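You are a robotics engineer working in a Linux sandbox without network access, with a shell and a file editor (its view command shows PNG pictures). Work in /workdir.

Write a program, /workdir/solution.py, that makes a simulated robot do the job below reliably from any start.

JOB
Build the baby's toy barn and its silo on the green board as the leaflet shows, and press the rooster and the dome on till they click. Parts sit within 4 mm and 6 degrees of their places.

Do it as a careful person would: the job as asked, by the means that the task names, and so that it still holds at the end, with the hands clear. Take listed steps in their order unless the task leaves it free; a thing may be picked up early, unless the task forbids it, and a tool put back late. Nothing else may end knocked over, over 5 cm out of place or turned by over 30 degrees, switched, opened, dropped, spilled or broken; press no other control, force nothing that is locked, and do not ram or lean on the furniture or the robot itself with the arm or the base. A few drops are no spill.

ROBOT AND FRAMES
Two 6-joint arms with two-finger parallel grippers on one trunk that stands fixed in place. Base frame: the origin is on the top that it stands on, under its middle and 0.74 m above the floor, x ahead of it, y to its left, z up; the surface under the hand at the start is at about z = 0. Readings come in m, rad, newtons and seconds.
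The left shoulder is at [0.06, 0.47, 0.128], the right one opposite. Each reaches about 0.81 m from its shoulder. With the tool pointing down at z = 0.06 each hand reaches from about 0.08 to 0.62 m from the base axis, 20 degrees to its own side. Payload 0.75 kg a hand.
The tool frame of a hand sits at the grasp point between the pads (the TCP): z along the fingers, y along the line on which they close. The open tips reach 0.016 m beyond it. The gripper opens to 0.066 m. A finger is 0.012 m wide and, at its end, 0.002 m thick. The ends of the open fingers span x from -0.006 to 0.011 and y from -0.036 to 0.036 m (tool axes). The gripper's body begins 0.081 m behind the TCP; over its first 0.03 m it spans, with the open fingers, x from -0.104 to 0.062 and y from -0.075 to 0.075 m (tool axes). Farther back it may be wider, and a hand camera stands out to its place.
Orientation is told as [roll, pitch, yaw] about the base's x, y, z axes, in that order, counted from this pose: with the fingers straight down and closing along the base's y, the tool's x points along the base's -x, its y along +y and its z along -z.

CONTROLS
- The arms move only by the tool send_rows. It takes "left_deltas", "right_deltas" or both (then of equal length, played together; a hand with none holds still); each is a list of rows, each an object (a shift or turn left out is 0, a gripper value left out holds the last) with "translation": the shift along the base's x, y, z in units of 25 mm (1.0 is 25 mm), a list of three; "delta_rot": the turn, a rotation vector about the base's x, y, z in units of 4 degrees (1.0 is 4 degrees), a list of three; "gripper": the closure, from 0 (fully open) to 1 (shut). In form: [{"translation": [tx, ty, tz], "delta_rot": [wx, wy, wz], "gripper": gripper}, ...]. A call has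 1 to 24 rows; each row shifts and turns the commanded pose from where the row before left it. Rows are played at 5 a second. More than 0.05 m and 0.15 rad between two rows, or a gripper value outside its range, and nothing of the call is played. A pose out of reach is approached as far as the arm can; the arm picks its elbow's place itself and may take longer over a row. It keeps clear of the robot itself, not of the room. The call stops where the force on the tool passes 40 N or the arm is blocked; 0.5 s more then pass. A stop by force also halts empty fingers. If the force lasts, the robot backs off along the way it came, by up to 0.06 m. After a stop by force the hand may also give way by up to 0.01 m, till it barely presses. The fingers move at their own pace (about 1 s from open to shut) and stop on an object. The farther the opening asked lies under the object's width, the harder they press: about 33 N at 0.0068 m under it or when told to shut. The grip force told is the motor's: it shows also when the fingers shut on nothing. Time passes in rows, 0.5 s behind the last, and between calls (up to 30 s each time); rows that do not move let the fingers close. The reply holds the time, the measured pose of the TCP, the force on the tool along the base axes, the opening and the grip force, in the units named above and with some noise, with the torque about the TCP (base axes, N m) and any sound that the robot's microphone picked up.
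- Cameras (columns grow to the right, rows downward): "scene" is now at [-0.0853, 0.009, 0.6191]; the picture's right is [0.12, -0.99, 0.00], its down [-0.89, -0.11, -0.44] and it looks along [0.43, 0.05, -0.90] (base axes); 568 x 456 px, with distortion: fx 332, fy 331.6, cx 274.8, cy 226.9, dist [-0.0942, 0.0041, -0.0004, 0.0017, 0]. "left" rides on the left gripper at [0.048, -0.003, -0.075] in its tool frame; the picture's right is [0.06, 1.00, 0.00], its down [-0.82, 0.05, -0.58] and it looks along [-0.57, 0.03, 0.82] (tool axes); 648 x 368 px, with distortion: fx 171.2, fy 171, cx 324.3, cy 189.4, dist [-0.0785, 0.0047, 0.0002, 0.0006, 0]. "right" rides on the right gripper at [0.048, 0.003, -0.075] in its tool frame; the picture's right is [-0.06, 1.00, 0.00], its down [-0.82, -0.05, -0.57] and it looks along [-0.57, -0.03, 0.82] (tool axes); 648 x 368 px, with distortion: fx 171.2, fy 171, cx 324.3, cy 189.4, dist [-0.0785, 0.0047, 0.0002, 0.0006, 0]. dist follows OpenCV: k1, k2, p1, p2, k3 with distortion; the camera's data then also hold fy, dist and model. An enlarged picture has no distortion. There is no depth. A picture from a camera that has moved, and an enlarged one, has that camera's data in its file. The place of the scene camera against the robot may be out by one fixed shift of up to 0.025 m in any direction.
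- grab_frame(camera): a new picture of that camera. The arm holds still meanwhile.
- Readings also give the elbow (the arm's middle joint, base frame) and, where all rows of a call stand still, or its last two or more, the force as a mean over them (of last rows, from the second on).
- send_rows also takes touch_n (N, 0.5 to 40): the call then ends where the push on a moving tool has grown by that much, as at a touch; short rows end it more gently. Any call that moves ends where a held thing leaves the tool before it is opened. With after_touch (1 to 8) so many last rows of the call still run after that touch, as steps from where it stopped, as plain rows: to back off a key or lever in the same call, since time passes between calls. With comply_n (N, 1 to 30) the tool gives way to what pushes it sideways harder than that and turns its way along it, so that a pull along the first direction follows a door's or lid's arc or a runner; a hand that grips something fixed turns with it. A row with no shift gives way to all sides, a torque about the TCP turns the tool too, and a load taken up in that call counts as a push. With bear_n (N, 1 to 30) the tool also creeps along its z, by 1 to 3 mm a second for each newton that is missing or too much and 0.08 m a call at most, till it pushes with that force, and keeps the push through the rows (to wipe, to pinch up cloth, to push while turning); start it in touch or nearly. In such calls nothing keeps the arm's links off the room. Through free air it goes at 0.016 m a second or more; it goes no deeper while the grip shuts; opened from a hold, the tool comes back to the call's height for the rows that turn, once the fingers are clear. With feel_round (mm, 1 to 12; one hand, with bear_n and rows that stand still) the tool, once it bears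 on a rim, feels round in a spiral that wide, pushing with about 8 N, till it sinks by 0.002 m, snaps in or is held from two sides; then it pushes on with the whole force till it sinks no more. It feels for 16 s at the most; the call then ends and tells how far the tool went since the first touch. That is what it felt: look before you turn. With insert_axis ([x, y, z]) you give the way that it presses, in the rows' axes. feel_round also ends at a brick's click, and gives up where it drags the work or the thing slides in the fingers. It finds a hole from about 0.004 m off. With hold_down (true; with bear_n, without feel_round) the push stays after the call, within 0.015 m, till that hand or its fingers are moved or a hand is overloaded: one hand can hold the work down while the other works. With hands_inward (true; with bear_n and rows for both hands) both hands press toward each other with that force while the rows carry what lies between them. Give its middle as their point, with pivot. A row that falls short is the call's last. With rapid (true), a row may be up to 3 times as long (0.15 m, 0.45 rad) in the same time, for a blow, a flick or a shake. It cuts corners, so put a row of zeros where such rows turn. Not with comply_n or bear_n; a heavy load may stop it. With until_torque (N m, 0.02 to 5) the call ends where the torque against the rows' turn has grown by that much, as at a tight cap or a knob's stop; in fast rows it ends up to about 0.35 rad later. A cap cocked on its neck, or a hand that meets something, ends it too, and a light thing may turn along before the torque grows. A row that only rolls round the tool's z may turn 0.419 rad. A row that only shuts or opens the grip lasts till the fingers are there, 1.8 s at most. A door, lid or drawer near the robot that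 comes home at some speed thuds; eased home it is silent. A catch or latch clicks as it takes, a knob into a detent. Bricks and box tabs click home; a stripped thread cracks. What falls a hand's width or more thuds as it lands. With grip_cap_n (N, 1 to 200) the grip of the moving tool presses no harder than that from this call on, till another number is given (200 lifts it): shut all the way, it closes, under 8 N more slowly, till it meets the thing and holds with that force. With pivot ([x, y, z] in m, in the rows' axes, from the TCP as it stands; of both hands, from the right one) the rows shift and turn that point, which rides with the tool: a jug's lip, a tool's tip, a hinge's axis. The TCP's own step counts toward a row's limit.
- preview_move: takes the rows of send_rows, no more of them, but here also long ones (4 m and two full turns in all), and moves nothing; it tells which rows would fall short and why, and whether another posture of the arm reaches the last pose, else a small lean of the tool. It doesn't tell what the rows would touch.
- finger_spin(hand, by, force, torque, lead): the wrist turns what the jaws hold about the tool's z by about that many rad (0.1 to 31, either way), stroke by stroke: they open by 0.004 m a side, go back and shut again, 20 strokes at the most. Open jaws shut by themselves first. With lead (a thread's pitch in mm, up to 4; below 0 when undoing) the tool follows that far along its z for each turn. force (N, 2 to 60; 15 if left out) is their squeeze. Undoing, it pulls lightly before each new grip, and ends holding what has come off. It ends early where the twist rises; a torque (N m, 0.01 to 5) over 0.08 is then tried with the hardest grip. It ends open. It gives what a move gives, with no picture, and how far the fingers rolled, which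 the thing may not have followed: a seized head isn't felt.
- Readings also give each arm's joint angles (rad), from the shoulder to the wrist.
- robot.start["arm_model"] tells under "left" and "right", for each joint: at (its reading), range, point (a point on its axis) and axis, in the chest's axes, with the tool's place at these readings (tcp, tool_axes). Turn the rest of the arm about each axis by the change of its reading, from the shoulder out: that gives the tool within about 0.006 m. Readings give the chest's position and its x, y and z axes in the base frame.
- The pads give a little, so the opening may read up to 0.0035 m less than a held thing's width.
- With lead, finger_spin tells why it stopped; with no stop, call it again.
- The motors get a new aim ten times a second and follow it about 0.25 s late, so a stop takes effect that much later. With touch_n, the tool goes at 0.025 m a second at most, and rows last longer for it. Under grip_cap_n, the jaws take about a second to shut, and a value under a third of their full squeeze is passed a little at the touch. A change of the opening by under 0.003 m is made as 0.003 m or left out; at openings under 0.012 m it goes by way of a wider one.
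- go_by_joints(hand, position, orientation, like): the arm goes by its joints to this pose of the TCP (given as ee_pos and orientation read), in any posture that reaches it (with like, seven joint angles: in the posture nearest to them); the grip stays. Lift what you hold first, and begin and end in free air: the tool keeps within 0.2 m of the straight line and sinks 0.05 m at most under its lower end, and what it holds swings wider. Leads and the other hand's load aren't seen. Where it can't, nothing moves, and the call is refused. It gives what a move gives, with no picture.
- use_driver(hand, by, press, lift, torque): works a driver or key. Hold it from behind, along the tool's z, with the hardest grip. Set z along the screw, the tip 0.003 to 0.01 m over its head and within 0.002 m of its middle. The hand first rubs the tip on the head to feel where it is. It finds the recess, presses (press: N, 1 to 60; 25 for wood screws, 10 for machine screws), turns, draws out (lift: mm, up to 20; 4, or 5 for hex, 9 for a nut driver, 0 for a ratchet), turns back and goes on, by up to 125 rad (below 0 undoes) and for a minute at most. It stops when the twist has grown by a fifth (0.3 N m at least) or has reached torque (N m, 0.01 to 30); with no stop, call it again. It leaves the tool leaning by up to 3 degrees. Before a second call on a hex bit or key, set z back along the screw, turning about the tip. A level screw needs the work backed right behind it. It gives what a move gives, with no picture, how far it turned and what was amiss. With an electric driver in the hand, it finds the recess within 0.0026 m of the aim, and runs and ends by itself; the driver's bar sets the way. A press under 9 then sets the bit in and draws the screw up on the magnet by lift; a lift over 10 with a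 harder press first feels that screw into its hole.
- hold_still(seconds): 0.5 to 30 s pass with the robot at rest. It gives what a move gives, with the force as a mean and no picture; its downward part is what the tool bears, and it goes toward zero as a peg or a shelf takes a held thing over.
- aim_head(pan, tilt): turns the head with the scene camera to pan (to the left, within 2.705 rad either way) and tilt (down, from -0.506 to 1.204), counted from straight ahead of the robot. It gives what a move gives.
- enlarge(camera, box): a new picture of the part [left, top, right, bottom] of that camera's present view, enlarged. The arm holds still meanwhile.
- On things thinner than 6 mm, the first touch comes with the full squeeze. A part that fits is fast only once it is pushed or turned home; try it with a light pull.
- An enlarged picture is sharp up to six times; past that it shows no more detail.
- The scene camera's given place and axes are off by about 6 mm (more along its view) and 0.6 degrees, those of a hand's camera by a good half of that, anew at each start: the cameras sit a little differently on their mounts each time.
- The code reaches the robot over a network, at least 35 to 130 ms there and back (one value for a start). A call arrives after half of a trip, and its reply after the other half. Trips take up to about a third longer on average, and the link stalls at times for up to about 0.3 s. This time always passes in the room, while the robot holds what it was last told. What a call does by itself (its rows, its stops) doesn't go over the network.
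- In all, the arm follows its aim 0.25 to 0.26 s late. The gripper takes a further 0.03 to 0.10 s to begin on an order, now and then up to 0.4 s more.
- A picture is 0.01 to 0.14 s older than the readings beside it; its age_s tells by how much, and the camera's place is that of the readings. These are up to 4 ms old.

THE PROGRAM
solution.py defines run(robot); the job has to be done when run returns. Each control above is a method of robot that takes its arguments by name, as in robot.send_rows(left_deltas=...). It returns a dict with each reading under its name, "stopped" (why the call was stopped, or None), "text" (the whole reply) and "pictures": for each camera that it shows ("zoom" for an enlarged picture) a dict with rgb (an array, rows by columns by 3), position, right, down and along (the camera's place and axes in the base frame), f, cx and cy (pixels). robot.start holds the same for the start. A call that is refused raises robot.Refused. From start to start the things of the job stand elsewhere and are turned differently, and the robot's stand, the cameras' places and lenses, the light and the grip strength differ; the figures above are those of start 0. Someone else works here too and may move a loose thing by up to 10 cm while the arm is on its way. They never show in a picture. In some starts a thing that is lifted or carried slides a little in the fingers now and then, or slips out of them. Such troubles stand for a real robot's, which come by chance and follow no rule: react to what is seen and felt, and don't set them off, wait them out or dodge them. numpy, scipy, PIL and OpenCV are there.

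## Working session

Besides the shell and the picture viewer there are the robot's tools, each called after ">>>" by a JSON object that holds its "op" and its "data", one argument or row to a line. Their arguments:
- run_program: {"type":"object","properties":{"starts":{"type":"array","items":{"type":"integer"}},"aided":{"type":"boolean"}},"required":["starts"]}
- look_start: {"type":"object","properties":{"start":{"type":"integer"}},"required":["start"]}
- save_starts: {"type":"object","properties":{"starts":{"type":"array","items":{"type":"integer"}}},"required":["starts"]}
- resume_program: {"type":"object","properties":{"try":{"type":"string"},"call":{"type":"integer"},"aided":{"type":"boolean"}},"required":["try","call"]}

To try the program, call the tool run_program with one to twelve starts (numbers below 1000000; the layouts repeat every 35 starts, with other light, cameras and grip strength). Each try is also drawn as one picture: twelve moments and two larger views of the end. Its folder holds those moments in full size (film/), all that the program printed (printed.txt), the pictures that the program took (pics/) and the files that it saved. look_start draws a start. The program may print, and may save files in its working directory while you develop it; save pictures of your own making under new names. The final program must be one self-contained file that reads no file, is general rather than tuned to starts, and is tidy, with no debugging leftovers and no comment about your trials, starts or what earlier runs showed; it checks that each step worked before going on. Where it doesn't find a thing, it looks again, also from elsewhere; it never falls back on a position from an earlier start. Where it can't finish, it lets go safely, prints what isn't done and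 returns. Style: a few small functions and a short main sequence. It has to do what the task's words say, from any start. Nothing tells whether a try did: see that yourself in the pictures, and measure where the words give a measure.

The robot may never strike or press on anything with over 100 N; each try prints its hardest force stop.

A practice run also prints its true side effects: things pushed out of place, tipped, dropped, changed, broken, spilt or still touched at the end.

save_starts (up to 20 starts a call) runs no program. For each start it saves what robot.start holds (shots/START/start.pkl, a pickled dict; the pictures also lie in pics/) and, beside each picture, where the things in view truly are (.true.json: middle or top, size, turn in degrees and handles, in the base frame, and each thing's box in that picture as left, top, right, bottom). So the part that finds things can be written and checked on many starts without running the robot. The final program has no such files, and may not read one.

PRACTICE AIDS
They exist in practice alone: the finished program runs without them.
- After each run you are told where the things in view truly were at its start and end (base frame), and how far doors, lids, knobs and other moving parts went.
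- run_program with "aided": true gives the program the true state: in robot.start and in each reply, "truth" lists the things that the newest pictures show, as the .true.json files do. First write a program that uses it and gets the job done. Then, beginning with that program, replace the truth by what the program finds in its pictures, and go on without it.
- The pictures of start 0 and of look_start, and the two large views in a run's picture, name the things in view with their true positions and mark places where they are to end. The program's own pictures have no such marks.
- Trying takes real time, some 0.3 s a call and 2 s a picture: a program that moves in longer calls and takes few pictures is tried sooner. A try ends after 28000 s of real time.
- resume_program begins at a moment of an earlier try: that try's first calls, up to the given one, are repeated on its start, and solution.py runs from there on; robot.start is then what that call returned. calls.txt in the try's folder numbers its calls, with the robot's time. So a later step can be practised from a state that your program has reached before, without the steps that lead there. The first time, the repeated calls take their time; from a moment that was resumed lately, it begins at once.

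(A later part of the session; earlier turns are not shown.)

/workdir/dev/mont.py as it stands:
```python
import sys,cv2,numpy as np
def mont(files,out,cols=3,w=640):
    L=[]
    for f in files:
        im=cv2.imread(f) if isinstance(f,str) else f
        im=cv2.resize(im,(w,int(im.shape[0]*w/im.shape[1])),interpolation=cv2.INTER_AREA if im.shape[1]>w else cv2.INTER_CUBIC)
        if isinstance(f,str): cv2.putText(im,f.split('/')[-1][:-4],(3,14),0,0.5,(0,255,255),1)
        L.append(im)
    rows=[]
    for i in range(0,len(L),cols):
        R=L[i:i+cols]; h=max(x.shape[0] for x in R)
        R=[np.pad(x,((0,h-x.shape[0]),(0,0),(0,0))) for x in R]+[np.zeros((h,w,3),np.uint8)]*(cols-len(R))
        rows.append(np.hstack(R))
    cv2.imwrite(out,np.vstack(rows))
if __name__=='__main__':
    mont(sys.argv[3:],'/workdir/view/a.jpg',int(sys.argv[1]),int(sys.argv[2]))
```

```bash
cd /workdir; cat dev/p7_job.py; cat dev/x_debug.py dev/mkd.sh dev/mk.sh
```

```text
# ---------------------------------------------------------------- taking and passing parts

HOVER, GAP = 22 * MM, 4 * MM            # heights over a mouth: to arrive, and to take aim


def on_top(shift, angle):
    """The covariance of a thing that may have been pushed over the table (mm, degrees)."""
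    return spread((shift, shift, 0.3), (0.1, 0.1, angle))


def in_grip(arm, scale=1.0):
    """The held part with the play that it has between the pads."""
    return {arm.held: play(arm.held, arm.hand.T, (2 * scale, 0.2, 2 * scale), (0.4, 4 * scale, 0.4))}


def sight(bench, arm, part, doubt):
    """Looks at a part that the hand is near. It has to be where it was, give or take the doubt (mm, degrees)."""
    if part.parent is None:
        loose = {part: spread((doubt, doubt, doubt / 2), (doubt / 4, doubt / 4, doubt))}
    elif part.parent in bench.things:
        loose = {part.parent: spread((doubt, doubt, 1), (0.3, 0.3, doubt / 2)), part: spread(1, 1.5)}
    else:
        loose = {part: spread(doubt / 2, doubt / 4) + in_grip(bench.other(arm), doubt / 3)[part]}
    views = bench.look(arm, loose, corners_of(loose, 3 * doubt))
    if not bench.shows(views, part) or bench.denies(views, list(loose)[0]):
        raise Mishap(f"the {part.name} is not where it was")


def grip(bench, arm, part, grasp, width):
    """Closes a hand on a part, which may be in the other hand."""
    bench.travel(arm, arm.joints_for(part.world @ grasp @ pose(-BACK * Z)), ajar(width))
    sight(bench, arm, part, 4)
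    arm.slide(part.world @ grasp @ pose(-BACK / 2 * Z))
    sight(bench, arm, part, 1.5)
    arm.slide(part.world @ grasp, 8 * MM)
    arm.settle(part.world @ grasp, arm.hand, (1, 1, 1.2), 1.5, 8)
    arm.grip(0)
    if not -4 * MM < arm.width - width < 2.5 * MM:
        raise Mishap(f"the {part.name} was not gripped well")
    slip = gap(inverse(part.world @ grasp) @ arm.hand.T, np.eye(4))
    part.parent, part.T = arm.hand, inverse(grasp @ moved(np.eye(4), slip * [1, 0, 1, 0, 1, 0]))
    arm.held, arm.pinch = part, arm.width


def release(arm):
    """Opens the fingers and draws the hand back along them."""
    arm.held = None
    arm.grip(ajar(arm.width))
    arm.slide(arm.hand.T @ pose(-BACK * Z))


def check_grip(bench, arm):
    """Sees how a part sits in the fingers."""
    part = arm.held
    for scale in (2, 5):
        if bench.shows(bench.look(arm, in_grip(arm, scale), corners_of([part], 3 * scale)), part):
            return
    raise Mishap(f"the {part.name} is not in the hand as it was")


def lift(bench, arm):
    """Raises the held part till it is free of what it stood in."""
    heights = np.arange(LIFTS[-1], 0.14, 10 * MM)
    room = clearance(carry(raised(arm.held.world, heights), arm.held.shape.edges[:, :3]), 0, bench.but(arm.held))
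    arm.slide(raised(arm.hand.T, heights[np.argmax(room > 8 * MM)]), 8 * MM)


def best_turn(bench, arm, goal):
    """Of the turns in which the held part looks as at the goal, the least awkward: how much so, and the turn."""
    part = arm.held
    grasps = goal @ KINDS[part.name].turns @ inverse(part.T)
    costs = strain(arm, visit(grasps, entry_heights(part, goal)), arm.pinch, bench.but(part))
    return costs.min(), KINDS[part.name].turns[costs.argmin()]


def choose_hand(bench, giver, goal):
    """Passes the held part to the other hand if that one can better take it to the goal. Gives who holds it."""
    part, taker, direct = giver.held, bench.other(giver), best_turn(bench, giver, goal)[0]
    if direct < DETOUR + 1 or not KINDS[part.name].passes:
        return giver
    cost, *way = best_handover(part, giver, [(0, inverse(part.T), giver.pinch)], taker, goal, bench.but(part))
    print('HANDOVER direct %.1f pass %.1f' % (direct, cost))
    if direct <= cost + DETOUR:
        return giver
    bench.travel(giver, giver.joints_for(way[1] @ inverse(part.T)))
    check_grip(bench, giver)
    grip(bench, taker, part, *way[2:])
    release(giver)
    bench.go_home(giver)
    check_grip(bench, taker)
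    return taker


def set_down(bench, arm, wish=None):
    """Stands the held part on the table: where it is wished, if the hand can, or else on a free spot."""
    part = arm.held
    spots = ([] if wish is None else [wish]) + [spot @ rest for rest in [np.eye(4)] + resting_poses(part)[::9]
                                                for spot in free_spots(part, bench.but(part))[:12]]
    spot = next((spot for spot in spots if np.isfinite(best_turn(bench, arm, spot)[0])), None)
    if spot is None:
        raise Unfinished(f"there is no spot for the {part.name}")
    spot = spot @ best_turn(bench, arm, spot)[1]
    bench.travel(arm, arm.joints_for(arm.grasp_for(part, raised(spot, HOVER))))
    check_grip(bench, arm)
    arm.slide(arm.grasp_for(part, raised(spot, GAP)), 6 * MM)
    arm.settle(raised(spot, -MM), part, (3, 3, 1.2), 1, 8)
    part.parent, part.T = None, raised(part.world, spot[2, 3] - part.place[2])
    release(arm)


def fetch(bench, name, goal):
    """Gets a part of this name into a hand that can take it to the goal."""
    for _ in range(4):
        arm, spot = next((arm for arm in bench.arms if arm.held), None), None
        if arm is None:
            parts = [thing for thing in bench.but(*bench.placed(name)) if thing.name == name]
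            leg = min((best_way(bench.arms, part, goal, bench.but(part)) for part in parts), key=price)
            print('LEG', leg.part.name, leg.arm.name, 'cost %.1f' % leg.cost, 'spot', leg.spot is not None, 'axis', leg.grasp[:3, 2], leg.grasp[:3, 3] * 1000)
            if np.isinf(leg.cost):
                raise Unfinished(f"neither arm can get at the {name}")
            arm, spot = leg.arm, leg.spot
            bench.go_home(bench.other(arm))
            grip(bench, arm, leg.part, leg.grasp, leg.width)
            lift(bench, arm)
        check_grip(bench, arm)
        if arm.held.name == name:
            arm = choose_hand(bench, arm, goal if spot is None else spot)
            if spot is None and np.isfinite(best_turn(bench, arm, goal)[0]):
                return arm
        set_down(bench, arm, spot)
    raise Mishap(f"no hand got a good hold of the {name}")


# ---------------------------------------------------------------- fitting parts

def watch(bench, arm, seats, place):
    """Looks at the held part, at the place that it goes to and at the loose parts there."""
    loose = {bench.board: on_top(1, 0.4), **in_grip(arm, 0.7)}
    loose.update({seat: play(seat, seat.world, (0.3, 0.3, 0.1), 0.7) for seat in seats})
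    bench.look(arm, loose, np.vstack([corners_of([arm.held] + seats), place + box((-35,) * 3, (35,) * 3) * MM]))


def arrive(bench, arm, goal):
    """Brings the held part over its goal."""
    part = arm.held
    height = entry_depth(part, goal.world) + HOVER
    bench.travel(arm, arm.joints_for(arm.grasp_for(part, raised(goal.world, height))))
    views = bench.look(arm, {bench.board: on_top(3, 1), **in_grip(arm, 2)}, corners_of([bench.board, part]))
    if not bench.shows(views, bench.board) or not bench.shows(views, part):
        raise Mishap(f"the board or the {part.name} is not where it was")


def enter(bench, arm, tip, mouth, seats, shift, depth):
    """Brings a frame on the held part over a mouth, this exactly (mm), and lowers it in; misses are tried anew."""
    shift = np.array(shift)
    for aside in np.array([(0, 0), (0, 0), (0, 1), (0, -1), (1, 0), (-1, 0)]):
        for checks in range(5):
            aim = mouth.world @ pose(np.r_[aside, 0] * np.minimum(3 * shift, 1.3) * MM)
            hover = arm.pose_at(arm.arc(arm.joints_for(arm.grasp_for(tip, aim)), GAP)) @ inverse(arm.hand.T) @ tip.world
            miss = abs(gap(inverse(hover) @ tip.world, np.eye(4)))
            print('   miss', st(gap(inverse(hover) @ tip.world, np.eye(4))))
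            if checks and (miss[:3] < 1.5 * MM * shift).all() and miss[3:].max() < 3 * DEG:
                break
            if miss[:3].max() > GAP or miss[3:].max() > 3 * DEG:
                arm.slide(arm.grasp_for(tip, hover), 6 * MM)
            arm.settle(hover, tip, shift, (1.5, 1.5, 0.6))
            watch(bench, arm, seats, mouth.place)
        arm.sink(tip.place[2] - mouth.place[2] + depth * MM)
        watch(bench, arm, seats, mouth.place)
        print('   sunk', st(gap(inverse(mouth.world) @ tip.world, np.eye(4))), 'F', arm.force)
        if tip.place[2] < mouth.place[2] - 2.5 * MM:
            return
        arm.slide(raised(arm.hand.T, 12 * MM), 6 * MM)
    raise Mishap(f"the {arm.held.name} did not go in")


def lower(bench, arm, goal, seats):
    """Slides the held part down to its place, correcting its way by sight."""
    part = arm.held
    for _ in range(8):
        height = part.place[2] - goal.place[2]
        print('   lower', st(gap(inverse(goal.world) @ part.world, np.eye(4))), 'F', arm.force)
        if height < 1.5 * MM:
            return
        arm.slide(arm.grasp_for(part, raised(goal.world, height - 30 * MM if height > 36 * MM else -MM)), 5 * MM)
        watch(bench, arm, seats, goal.place)
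    raise Mishap(f"the {part.name} sticks on its way down")


def press(arm, goal):
    """Presses the held part straight down, harder and harder, till it clicks."""
    part, seat, aim = arm.held, goal.world, goal.world
    arm.heard = ""
    for force in range(0, 37, 3):
        aim = raised(pose(0.5 * (seat - part.world)[:3, 3] * [1, 1, 0]) @ aim, part.place[2] - aim[2, 3])
        arm.push(part, aim, force)
        print('   push', force, st(gap(inverse(seat) @ part.world, np.eye(4))), 'F', arm.force)
        if "snap" in arm.heard or "click" in arm.heard:
            arm.push(part, raised(seat, part.place[2] - seat[2, 3]), 0)
            return
    raise Mishap(f"the {part.name} did not click")


def groove(post, goal):
    """The top of that groove of a post which faces a wall's place, turned like that place."""
    tops = carry(post.world, ring(5.2, 99, 4) * MM)
    mouth = Frame(pose(min(tops, key=lambda top: np.linalg.norm(top - goal.place)), goal.world[:3, :3]))
    mouth.attach(post)
    return mouth


def fit_wall(bench, arm, goal):
    """Tips a wall so that one lower corner goes into its groove first, then the other; then slides it down."""
    wall = arm.held
    half = np.vstack(wall.shape.corners)[:, 0].max()
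    side = np.sign((inverse(wall.world) @ arm.camera.world)[0, 3])
    posts = [min(bench.placed("post"), key=lambda post: np.linalg.norm(post.place - carry(goal.world, end * half * X)))
             for end in (side, -side)]
    tipped = about(Y, side * 6 * MM / half)
    for post, end, room, depth in zip(posts, (side, -side), (2.3, 1.0), (7, 8)):
        mouth = groove(post, goal)
        mouth.T = mouth.T @ pose(-end * room * MM * X) @ tipped
        enter(bench, arm, Frame(pose(end * half * X), wall), mouth, posts, (0.8, 0.22, 1.5), depth)
    arm.slide(arm.grasp_for(wall, raised(goal.world, 66 * MM)), 4 * MM)
    lower(bench, arm, goal, posts)


def fit_part(bench, arm, goal):
    """Puts the held part into its socket or over its peg."""
    part, seats = arm.held, [] if goal.parent is bench.board else [goal.parent]
    enter(bench, arm, part, Frame(pose(entry_depth(part, goal.world) * Z), goal), seats, (0.5, 0.5, 1.5), 7)
    if part.name in ("rooster", "dome"):
        press(arm, goal)
    else:
        lower(bench, arm, goal, seats)


# ---------------------------------------------------------------- the job

# The leaflet's steps: each part with its place (mm) and its turn (degrees) on the board.
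STEPS = [("post", (x, y, 8), 0) for x, y in SOCKETS] + [
    ("window wall", (-40, 48, 22), 0), ("end wall", (-110, 0, 22), 90), ("end wall", (30, 0, 22), 90),
    ("door wall", (-40, -48, 22), 0), ("roof", (-40, 0, 101), 0), ("rooster", (-40, 0, 187), 0),
    ("drum", (100, 0, 22), 0), ("drum", (100, 0, 70), 0), ("dome", (100, 0, 118), 0)]


def goal_of(bench, step):
    """The frame of a step's place. The rooster's rides on the roof, the others on the board."""
    name, place, yaw = step
    goal = Frame(pose(np.array(place) * MM) @ about(Z, yaw * DEG), bench.board)
    for roof in bench.placed("roof") if name == "rooster" else ():
        goal.world = pose(carry(roof.world, 86 * MM * Z), goal.world[:3, :3])
        goal.attach(roof)
    return goal


def sits(part, goal):
    """Whether a part is within 4 mm and 6 degrees of its place."""
    turns = goal.world @ KINDS[part.name].turns
    askew = min(np.linalg.norm(gap(T, part.world)[3:]) for T in turns)
    if part.name in ("drum", "dome"):
        askew = np.linalg.norm(part.world[:3, 2] - goal.world[:3, 2])
    return np.linalg.norm(part.place - goal.place) < 4 * MM and askew < 6 * DEG


def undone(bench):
    return [step for step in STEPS if not any(sits(part, goal_of(bench, step)) for part in bench.placed(step[0]))]


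def build(bench, step):
    """Does one step, and sees that the part sits in its place."""
    goal = goal_of(bench, step)
    arm = fetch(bench, step[0], goal.world)
    part, goal.T = arm.held, goal.T @ best_turn(bench, arm, goal.world)[1]
    arrive(bench, arm, goal)
    (fit_wall if "wall" in part.name else fit_part)(bench, arm, goal)
    part.attach(goal.parent)
    release(arm)
    views = bench.look(arm, {bench.board: on_top(1, 0.4), part: spread(1, 1)}, corners_of([part], 30))
    print('PLACED', part.name, st(gap(inverse(goal.world) @ part.world, np.eye(4))))
    if not (bench.shows(views, part) and sits(part, goal)):
        part.attach(None)
        raise Mishap(f"the {part.name} does not sit in its place")


def recover(bench):
    """Brings the hands clear after a mishap, and sees where everything is."""
    lost = []
    for arm in bench.arms:
        if arm.held and abs(arm.width - arm.pinch) > 3 * MM:
            arm.held.attach(None)
            lost, arm.held = [[arm.held]], None
        bench.things = bench.but(*sum(lost, []))
    for arm in sorted(bench.arms, key=lambda arm: bool(arm.held)):
        if abs(arm.joints - arm.home).max() > 0.1:
            lift(bench, arm) if arm.held else release(arm)
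            bench.go_home(arm)
            arm.sync()
    bench.take_stock()
    bench.find(lost)


def prepare(bench):
    """Clears the view, learns the robot's errors and finds the parts."""
    for arm in bench.arms:
        arm.sync()
        arm.follow([arm.arc(arm.joints, 0.1), arm.home], 36 * MM, OPEN)
    bench.find_board()
    bench.find_leaflet()
    for arm in bench.arms:
        bench.calibrate(arm)
    bench.find([new_group(name) for name in ("stand", "holder", "roof", "drum", "drum", "dome", "rooster")])


def assemble(bench):
    """Does the steps in their order; after a mishap it takes stock and goes on from there."""
    mishaps, troubled = 0, False
    while troubled or undone(bench):
        try:
            recover(bench) if troubled else build(bench, undone(bench)[0])
            troubled = False
        except Mishap as mishap:
            print("Mishap:", mishap)
            mishaps, troubled = mishaps + 1, True
            if mishaps > 12:
                raise Unfinished("too many mishaps")


def run(robot):
    bench = Bench(robot)
    try:
        prepare(bench)
        assemble(bench)
    except (Unfinished, Mishap, robot.Refused) as reason:
        print("Stopped:", reason)
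    for arm in bench.arms:
        bench.go_home(arm)
    print("Not done:", [step[0] for step in undone(bench)])


# ================================================================ development only
import pickle, base64, traceback, time as _time
np.set_printoptions(precision=1, suppress=True, linewidth=200)
def st(d): return np.r_[d[:3]/MM,d[3:]/DEG]
def overlay(view,things,others):
    im=view.rgb[...,::-1].copy()
    for t in traces_of([view],things,others):
        off,cl=t.offsets(3)
        for p,o,c in zip(t.pixels,off,cl):
            cv2.circle(im,(int(p[0]*16),int(p[1]*16)),12,(0,255,0) if c>0 and abs(o)<1.2 else (0,255,255) if c>0 else (255,0,255),-1,cv2.LINE_AA,4)
    return im
class Spy:
    def __init__(s,robot): s.r=robot; s.start=robot.start; s.Refused=robot.Refused; s.n=0; s.t=0; s.truth={}; s.pics=[]
    def __getattr__(s,name):
        def call(**k):
            r=getattr(s.r,name)(**k); s.n+=1; s.t=r.get('t',s.t); s.last=r
            if r.get('stopped'): print(f'  STOPPED c{s.n} t{s.t}',r['stopped'],'|',' '.join(l for l in r['text'].split('\n') if 'width' in l or 'contact' in l or 'ee_pos' in l))
            for line in r['text'].split('\n'):
                if 'hear' in line.lower(): print(f'  SOUND c{s.n}',line)
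            if name=='enlarge': s.pics.append(r['pictures']['zoom'])
            return r
        return call
def _save(b):
    ids={}; out=[]
    def enc(o):
        if isinstance(o,Spy): return ('robot',)
        for k,v in SHAPES.items():
            if o is v: return ('shape',k)
        if isinstance(o,(Bench,Arm,Frame,Shape)):
            if id(o) not in ids:
                ids[id(o)]=len(out); out.append(None); out[ids[id(o)]]=(type(o).__name__,{k:enc(v) for k,v in o.__dict__.items() if k not in('heard','send')})
            return ('ref',ids[id(o)])
        if isinstance(o,list): return ('list',[enc(v) for v in o])
        return ('raw',o)
    enc(b); return pickle.dumps(out)
def _load(out,robot):
    out=pickle.loads(out); objs=[object.__new__(globals()[n]) for n,_ in out]
    def dec(e):
        return robot if e[0]=='robot' else SHAPES[e[1]] if e[0]=='shape' else objs[e[1]] if e[0]=='ref' else [dec(v) for v in e[1]] if e[0]=='list' else e[1]
    for o,(n,d) in zip(objs,out):
        o.__dict__.update({k:dec(v) for k,v in d.items()})
        if n=='Arm': o.heard=''
    return objs[0]
def _lens(r): return {'pictures':{k:dict(p,rgb=np.zeros(p['rgb'].shape[:2]+(0,))) for k,p in r.start['pictures'].items()}}
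def _snap(bench,*args):
    bench.args=list(args); s=_save(bench); del bench.args; bench.robot.pics.clear(); return s
def _keep(tag,snap,robot):
    pickle.dump((snap,_lens(robot),[dict(p,rgb=cv2.imencode('.jpg',p['rgb'],[1,95])[1]) for p in robot.pics]),open(f'{tag}.pkl','wb'))
_n=[0]
_look=Bench.look
def look(self,arm,loose,points):
    before={f:f.T.copy() for f in (arm.hand,*loose)}; snap=_snap(self,arm,list(loose),list(loose.values()),points)
    views=_look(self,arm,loose,points); _n[0]+=1; _keep(f'L{_n[0]:03d}',snap,self.robot)
    s=f'L{_n[0]:03d} c{self.robot.n} t{self.robot.t:.0f} {arm.name[0]} hand{st(gap(arm.hand.T,before[arm.hand]))}'
    for f in loose: s+=f' {f.name[:5]}{st(gap(f.T,before[f]))}'+'%.2f/%d'%support(views,f,self.screens())
    print(s.replace('  ',' ').replace('[ ','['),flush=True)
    return views
Bench.look=look
_spot=Bench.spot
def spot(self,group,wide,arm):
    snap=_snap(self,group,arm,wide.camera); ok=_spot(self,group,wide,arm); _n[0]+=1; root=group[0]
    self.robot.pics.insert(0,dict(rgb=wide.rgb,f=wide.f,cx=wide.centre[0]+.5,cy=wide.centre[1]+.5)); _keep(f'S{_n[0]:03d}',snap,self.robot)
    print(f'S{_n[0]:03d} c{self.robot.n}',root.name,ok,root.place*1000,'yaw %.1f'%(heading(root.world)/DEG),'up %.2f'%root.world[2,2],'pics',len(self.robot.pics)-1,arm and arm.name,flush=True)
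    return ok
Bench.spot=spot
_settle=Arm.settle
def settle(self,goal,frame,shift,angle,*a):
    log=[]; send=self.send
    def spy(*b,**k):
        send(*b,**k); log.append(st(gap(inverse(goal)@frame.world,np.eye(4))))
    log.append(st(gap(inverse(goal)@frame.world,np.eye(4)))); self.send=spy
    try: _settle(self,goal,frame,shift,angle,*a)
    finally: del self.send
    tol=np.r_[np.broadcast_to(shift,3),np.broadcast_to(angle,3)]
    print('     settle',len(log)-1,' '.join('%s%.1f'%('xyzabc'[abs(l/tol).argmax()],(l/tol)[abs(l/tol).argmax()]) for l in log))
Arm.settle=settle
_ck=globals().get('CK'); _ck=_ck and pickle.loads(base64.b64decode(_ck)); _only=globals().get('ONLY',99)
def _check(bench,what):
    r=bench.robot; print(f'==== {what} call {r.n} t{r.t:.0f}',flush=True)
    pickle.dump(dict(n=r.n,what=what,bench=_save(bench),start=_lens(r)),open(f'ck{r.n:04d}.pkl','wb'))
_build=build
def build(bench,step):
    _check(bench,f'STEP {STEPS.index(step)+1} {step[0]}')
    if STEPS.index(step)>=_only: raise Unfinished('enough')
    _build(bench,step)
_recover=recover
def recover(bench):
    _check(bench,'RECOVER'); _recover(bench)
if _ck:
    def prepare(bench):
        if _ck['what']=='RECOVER': recover(bench)
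    def _init(self,robot):
        b=_load(_ck['bench'],robot); self.__dict__=b.__dict__; robot.start=_ck['start']; robot.n=_ck['n']
    Bench.__init__=_init
_run=run
def run(robot):
    import sys, builtins
    log=open('log.txt','w'); brief=[]
    def quiet(*a,**k):
        line=' '.join(map(str,a)); log.write(line+'\n'); log.flush()
        if line.startswith(('Mishap','Stopped','Not done','Done','Traceback')): builtins.print(line[-600:])
    globals()['print']=quiet
    try: _run(Spy(robot))
    except Exception: print('Traceback '+traceback.format_exc())
#!/bin/bash
# mkd.sh [checkpoint.pkl|-] [last step] [extra files]: solution.py with debugging, optionally resuming from a checkpoint
cd /workdir; echo > /tmp/ck.py
if [ -n "$1" ] && [ "$1" != "-" ]; then echo "CK='$(base64 -w0 $1)'" >> /tmp/ck.py; python3 -c "import pickle;print('resume at call',pickle.load(open('$1','rb'))['n'])"; fi
[ -n "$2" ] && echo "ONLY=$2" >> /tmp/ck.py
shift; shift
dev/mk.sh "$@" /tmp/ck.py dev/x_debug.py
#!/bin/bash
# mk.sh [extra files]: solution.py = p*.py + extras
cd /workdir; cat dev/p[0-9]*.py "$@" > solution.py; python3 -m py_compile solution.py && wc -l solution.py
```

```bash
cd /workdir; ls -la --time-style=full-iso runs/018_start*/log.txt runs/018_start*/calls.txt; ls runs/018_start0 | grep -v '^[LS][0-9]' ; grep -v settle runs/018_start0/log.txt | cut -c1-230 | grep -n -E "====|Mishap|STOP|SOUND|PLACED|LEG|HAND|Stopped|Not done"
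```

```text
-rw-r--r-- 1 agent agent 14837 1970-01-01 00:00:00.000000000 +0000 runs/018_start0/calls.txt
-rw-r--r-- 1 agent agent 33397 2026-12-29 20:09:10.323964552 +0000 runs/018_start0/log.txt
-rw-r--r-- 1 agent agent  3547 1970-01-01 00:00:00.000000000 +0000 runs/018_start1/calls.txt
-rw-r--r-- 1 agent agent 11927 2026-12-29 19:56:04.527935831 +0000 runs/018_start1/log.txt
-rw-r--r-- 1 agent agent 17869 1970-01-01 00:00:00.000000000 +0000 runs/018_start2/calls.txt
-rw-r--r-- 1 agent agent 38757 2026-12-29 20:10:55.763968405 +0000 runs/018_start2/log.txt
-rw-r--r-- 1 agent agent 12263 1970-01-01 00:00:00.000000000 +0000 runs/018_start4/calls.txt
-rw-r--r-- 1 agent agent 26353 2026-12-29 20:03:05.663951224 +0000 runs/018_start4/log.txt
calls.txt
ck0050.pkl
ck0080.pkl
ck0110.pkl
ck0138.pkl
ck0169.pkl
ck0212.pkl
ck0255.pkl
ck0313.pkl
ck0366.pkl
ck0427.pkl
ck0441.pkl
ck0492.pkl
ck0537.pkl
ck0598.pkl
ck0631.pkl
ck0704.pkl
ck0716.pkl
film
film.png
log.txt
pics
printed.txt
solution.py
17:==== STEP 1 post call 50 t59
18:LEG post left cost 0.0 spot False axis [ 0.  0. -1.] [-0.  -2.5 86. ]
32:PLACED post [-0.3  0.  -0.2  0.1  0.  -0.1]
33:==== STEP 2 post call 80 t98
34:LEG post left cost 0.0 spot False axis [ 0.  0. -1.] [-0.  -2.5 86. ]
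48:PLACED post [-0.2 -0.3 -0.4 -0.2 -0.1  0.1]
49:==== STEP 3 post call 110 t136
50:LEG post left cost 0.0 spot False axis [ 0.  0. -1.] [-0.  -2.5 86. ]
64:PLACED post [-0.3 -0.5 -0.7 -0.2  0.   0.6]
65:==== STEP 4 post call 138 t170
66:LEG post left cost 0.0 spot False axis [ 0.  0. -1.] [ 2.5  0.  86. ]
80:PLACED post [ 0.5  0.  -0.9 -0.1 -0.2  0. ]
81:==== STEP 5 window wall call 169 t203
82:LEG window wall left cost 0.5 spot False axis [ 0.  0. -1.] [ 2.5  0.  73. ]
105:PLACED window wall [-0.8  0.1 -0.2  0.   0.7  0.2]
106:==== STEP 6 end wall call 212 t251
107:LEG end wall left cost 0.9 spot False axis [ 0.2  0.  -1. ] [ 1.8  0.  73.5]
130:PLACED end wall [ 1.4  0.2 -0.3  0.   0.4  0.1]
131:==== STEP 7 end wall call 255 t296
132:LEG end wall left cost 1.5 spot False axis [ 0.  0. -1.] [ 2.5  0.  73. ]
164:PLACED end wall [ 1.9  1.1 -1.1  0.1 -0.4 -0.3]
165:==== STEP 8 door wall call 313 t351
166:LEG door wall left cost 0.0 spot False axis [ 0.  0. -1.] [ 2.5  0.  73. ]
191:PLACED door wall [ 3.4 -1.2 -0.1 -0.1 -0.6  0.1]
192:==== STEP 9 roof call 366 t405
193:LEG roof right cost 0.3 spot False axis [-0.  -0.4 -0.9] [ 0.   1.  83.3]
221:Mishap: the roof sticks on its way down
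222:==== RECOVER call 427 t464
223:==== STEP 9 roof call 441 t477
246:PLACED roof [ 0.8  0.2  1.   0.2 -0.1 -0.7]
247:==== STEP 10 rooster call 492 t524
248:LEG rooster right cost 7.9 spot False axis [ 0.  -1.   0.2] [-0.  11.3  6.6]
252:HANDOVER direct inf pass 2.7
264:  SOUND c532 heard: snap
267:PLACED rooster [-0.3  0.2 -1.  -0.  -0.4 -0.5]
268:==== STEP 11 drum call 537 t585
269:LEG drum right cost 2.8 spot True axis [-0.2  0.  -1. ] [ 3.9  0.  40.3]
274:LEG drum left cost 0.8 spot False axis [ 0.6 -0.2 -0.8] [-2.   0.7 41.1]
294:PLACED drum [ 0.   0.6  0.  -0.   0.1  0.2]
295:==== STEP 12 drum call 598 t666
296:LEG drum left cost 2.4 spot False axis [ 0.5 -0.4 -0.8] [-4.7  3.9 38.2]
312:PLACED drum [-0.   0.6 -0.2  0.5  0.1  0.2]
313:==== STEP 13 dome call 631 t711
314:LEG dome right cost 7.6 spot True axis [ 0.  0. -1.] [-1.3 -2.2 20. ]
319:LEG dome left cost 4.0 spot False axis [ 0.1  0.2 -1. ] [ 0.   0.  20.3]
342:  SOUND c699 heard: snap
345:PLACED dome [ -0.3  -0.2 -10.6  -0.    1.1  -0.6]
346:Mishap: the dome does not sit in its place
347:==== RECOVER call 704 t813
348:==== STEP 13 dome call 716 t825
349:LEG dome left cost inf spot False axis [ 0.9  0.  -0.5] [-8.7  0.  16.4]
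350:Stopped: neither arm can get at the dome
351:Not done: ['dome']
```

```bash
cd /workdir; cat dev/rp.py dev/lib.py
```

```text
"""replay: python3 dev/rp.py RUN L012 L013 ... -> view/a.jpg ; re-runs the present look()/spot() on the saved pictures"""
exec(open('/workdir/dev/lib.py').read())
_src=open('/workdir/dev/x_debug.py').read()
class Spy: pass
exec(_src[_src.index('def _save(b):'):_src.index('def _lens(r)')])
class Fake:
    def __init__(s,start,pics): s.start=start; s.pics=pics; s.i=0
    def enlarge(s,camera,box):
        p=s.pics[min(s.i,len(s.pics)-1)]; s.i+=1; return {'pictures':{'zoom':p}}
def load(run,tag):
    d=glob.glob(f'/workdir/runs/{run}*')[0]
    snap,start,pics=pickle.load(open(f'{d}/{tag}.pkl','rb'))
    for p in pics: p['rgb']=cv2.imdecode(p['rgb'],1)
    return _load(snap,Fake(start,pics)),pics
def replay(run,tag,scale=1,draw=True):
    b,pics=load(run,tag)
    if tag[0]=='L':
        arm,fs,cs,points=b.args; loose={f:c*scale for f,c in zip(fs,cs)}; before={f:f.T.copy() for f in (arm.hand,*fs)}
        views=b.look(arm,loose,points); things=b.on(*fs)
        print(tag,'hand',st(gap(arm.hand.T,before[arm.hand])),*[f'{f.name}{st(gap(f.T,before[f]))}'+'%.2f/%d'%support(views,f,b.screens()) for f in fs])
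    else:
        things,arm,cam=b.args; b.robot.i=1; wide=View(pics[0],cam); ok=b.spot(things,wide,arm)
        print(tag,things[0].name,ok,things[0].place*1000); p=pics[min(b.robot.i,len(pics))-1]
        views=[wide,View(p,arm.camera if arm else Frame(b.level@camera_pose(p)))] if len(pics)>1 else [wide]
    ims=[overlay(v,things,b.screens(),1) if draw else v.rgb[...,::-1] for v in views]; h=max(i.shape[0] for i in ims)
    im=np.hstack([np.pad(i,((0,h-i.shape[0]),(0,0),(0,0))) for i in ims]); cv2.putText(im,tag,(3,16),0,.6,(0,255,255),1)
    return im
if __name__=='__main__':
    np.set_printoptions(precision=1)
    mont([replay(sys.argv[1],t) for t in sys.argv[2:]],'/workdir/view/a.jpg',2,800)
import glob,pickle,json,sys,time
for _f in sorted(glob.glob('/workdir/dev/p[0-9]*.py')): exec(compile(open(_f).read(),_f,'exec'))
np.set_printoptions(precision=2,suppress=True,linewidth=200)
sys.path.insert(0,'/workdir/dev')
from mont import mont
def campose(p):
    A=np.c_[p['right'],p['down'],p['along']]; u,_,vt=np.linalg.svd(A); return pose(p['position'],u@vt)
def undist(p,f=None):
    if 'dist' not in p: return p
    K=np.array([[p['f'],0,p['cx']],[0,p['fy'],p['cy']],[0,0,1]]); K2=K.copy(); K2[1,1]=p['f']
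    q=dict(p); q['rgb']=cv2.undistort(p['rgb'],K,np.array(p['dist']),None,K2); del q['dist']; return q
def loadpic(path):
    p=json.load(open(path+'.json')); p['rgb']=cv2.imread(path+'.png')[...,::-1].copy(); return p
def overlay(view,things,others,scale=1.5):
    im=cv2.resize(view.rgb[...,::-1],None,fx=scale,fy=scale,interpolation=cv2.INTER_CUBIC)
    for t in traces_of([view],things,others):
        off,cl=t.offsets(3)
        for p,o,c in zip(t.pixels,off,cl):
            q=((p+0.5)*scale-0.5)*16
            cv2.circle(im,(int(q[0]),int(q[1])),14,(0,255,0) if c>0 and abs(o)<1.2 else (0,255,255) if c>0 else (255,0,255),-1,cv2.LINE_AA,4)
    return im
def st(d): return np.r_[d[:3]/MM,d[3:]/DEG]
def truth_of(start):
    th={}
    for c in ['scene','left','right']:
        for t in json.load(open(f'/workdir/shots/{start%35}/pics/000_{c}.true.json'))['things']: th[(t['name'],tuple(t['centre']))]=t
    return list(th.values())
NAME={'barn board':'board','corner post':'post','post holder':'holder','slotted stand':'stand','barn roof':'roof','rooster vane':'rooster','silo drum':'drum','silo dome':'dome'}
def true_frames(tr):
    out=[]
    for t in tr:
        n=NAME.get(t['name'],t['name'])
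        if n not in SHAPES: continue
        T=pose(t['centre'])@turn(t['yaw']*DEG*Z)@turn(t['tilt']*DEG*X)@pose((0.0015 if n=='rooster' else 0,0,-t['size'][2]/2))
        if not t['tilt']: T[2,3]=t['foot_top_z'][0]
        out.append(Frame(T,None,SHAPES[n],n))
    return out
```

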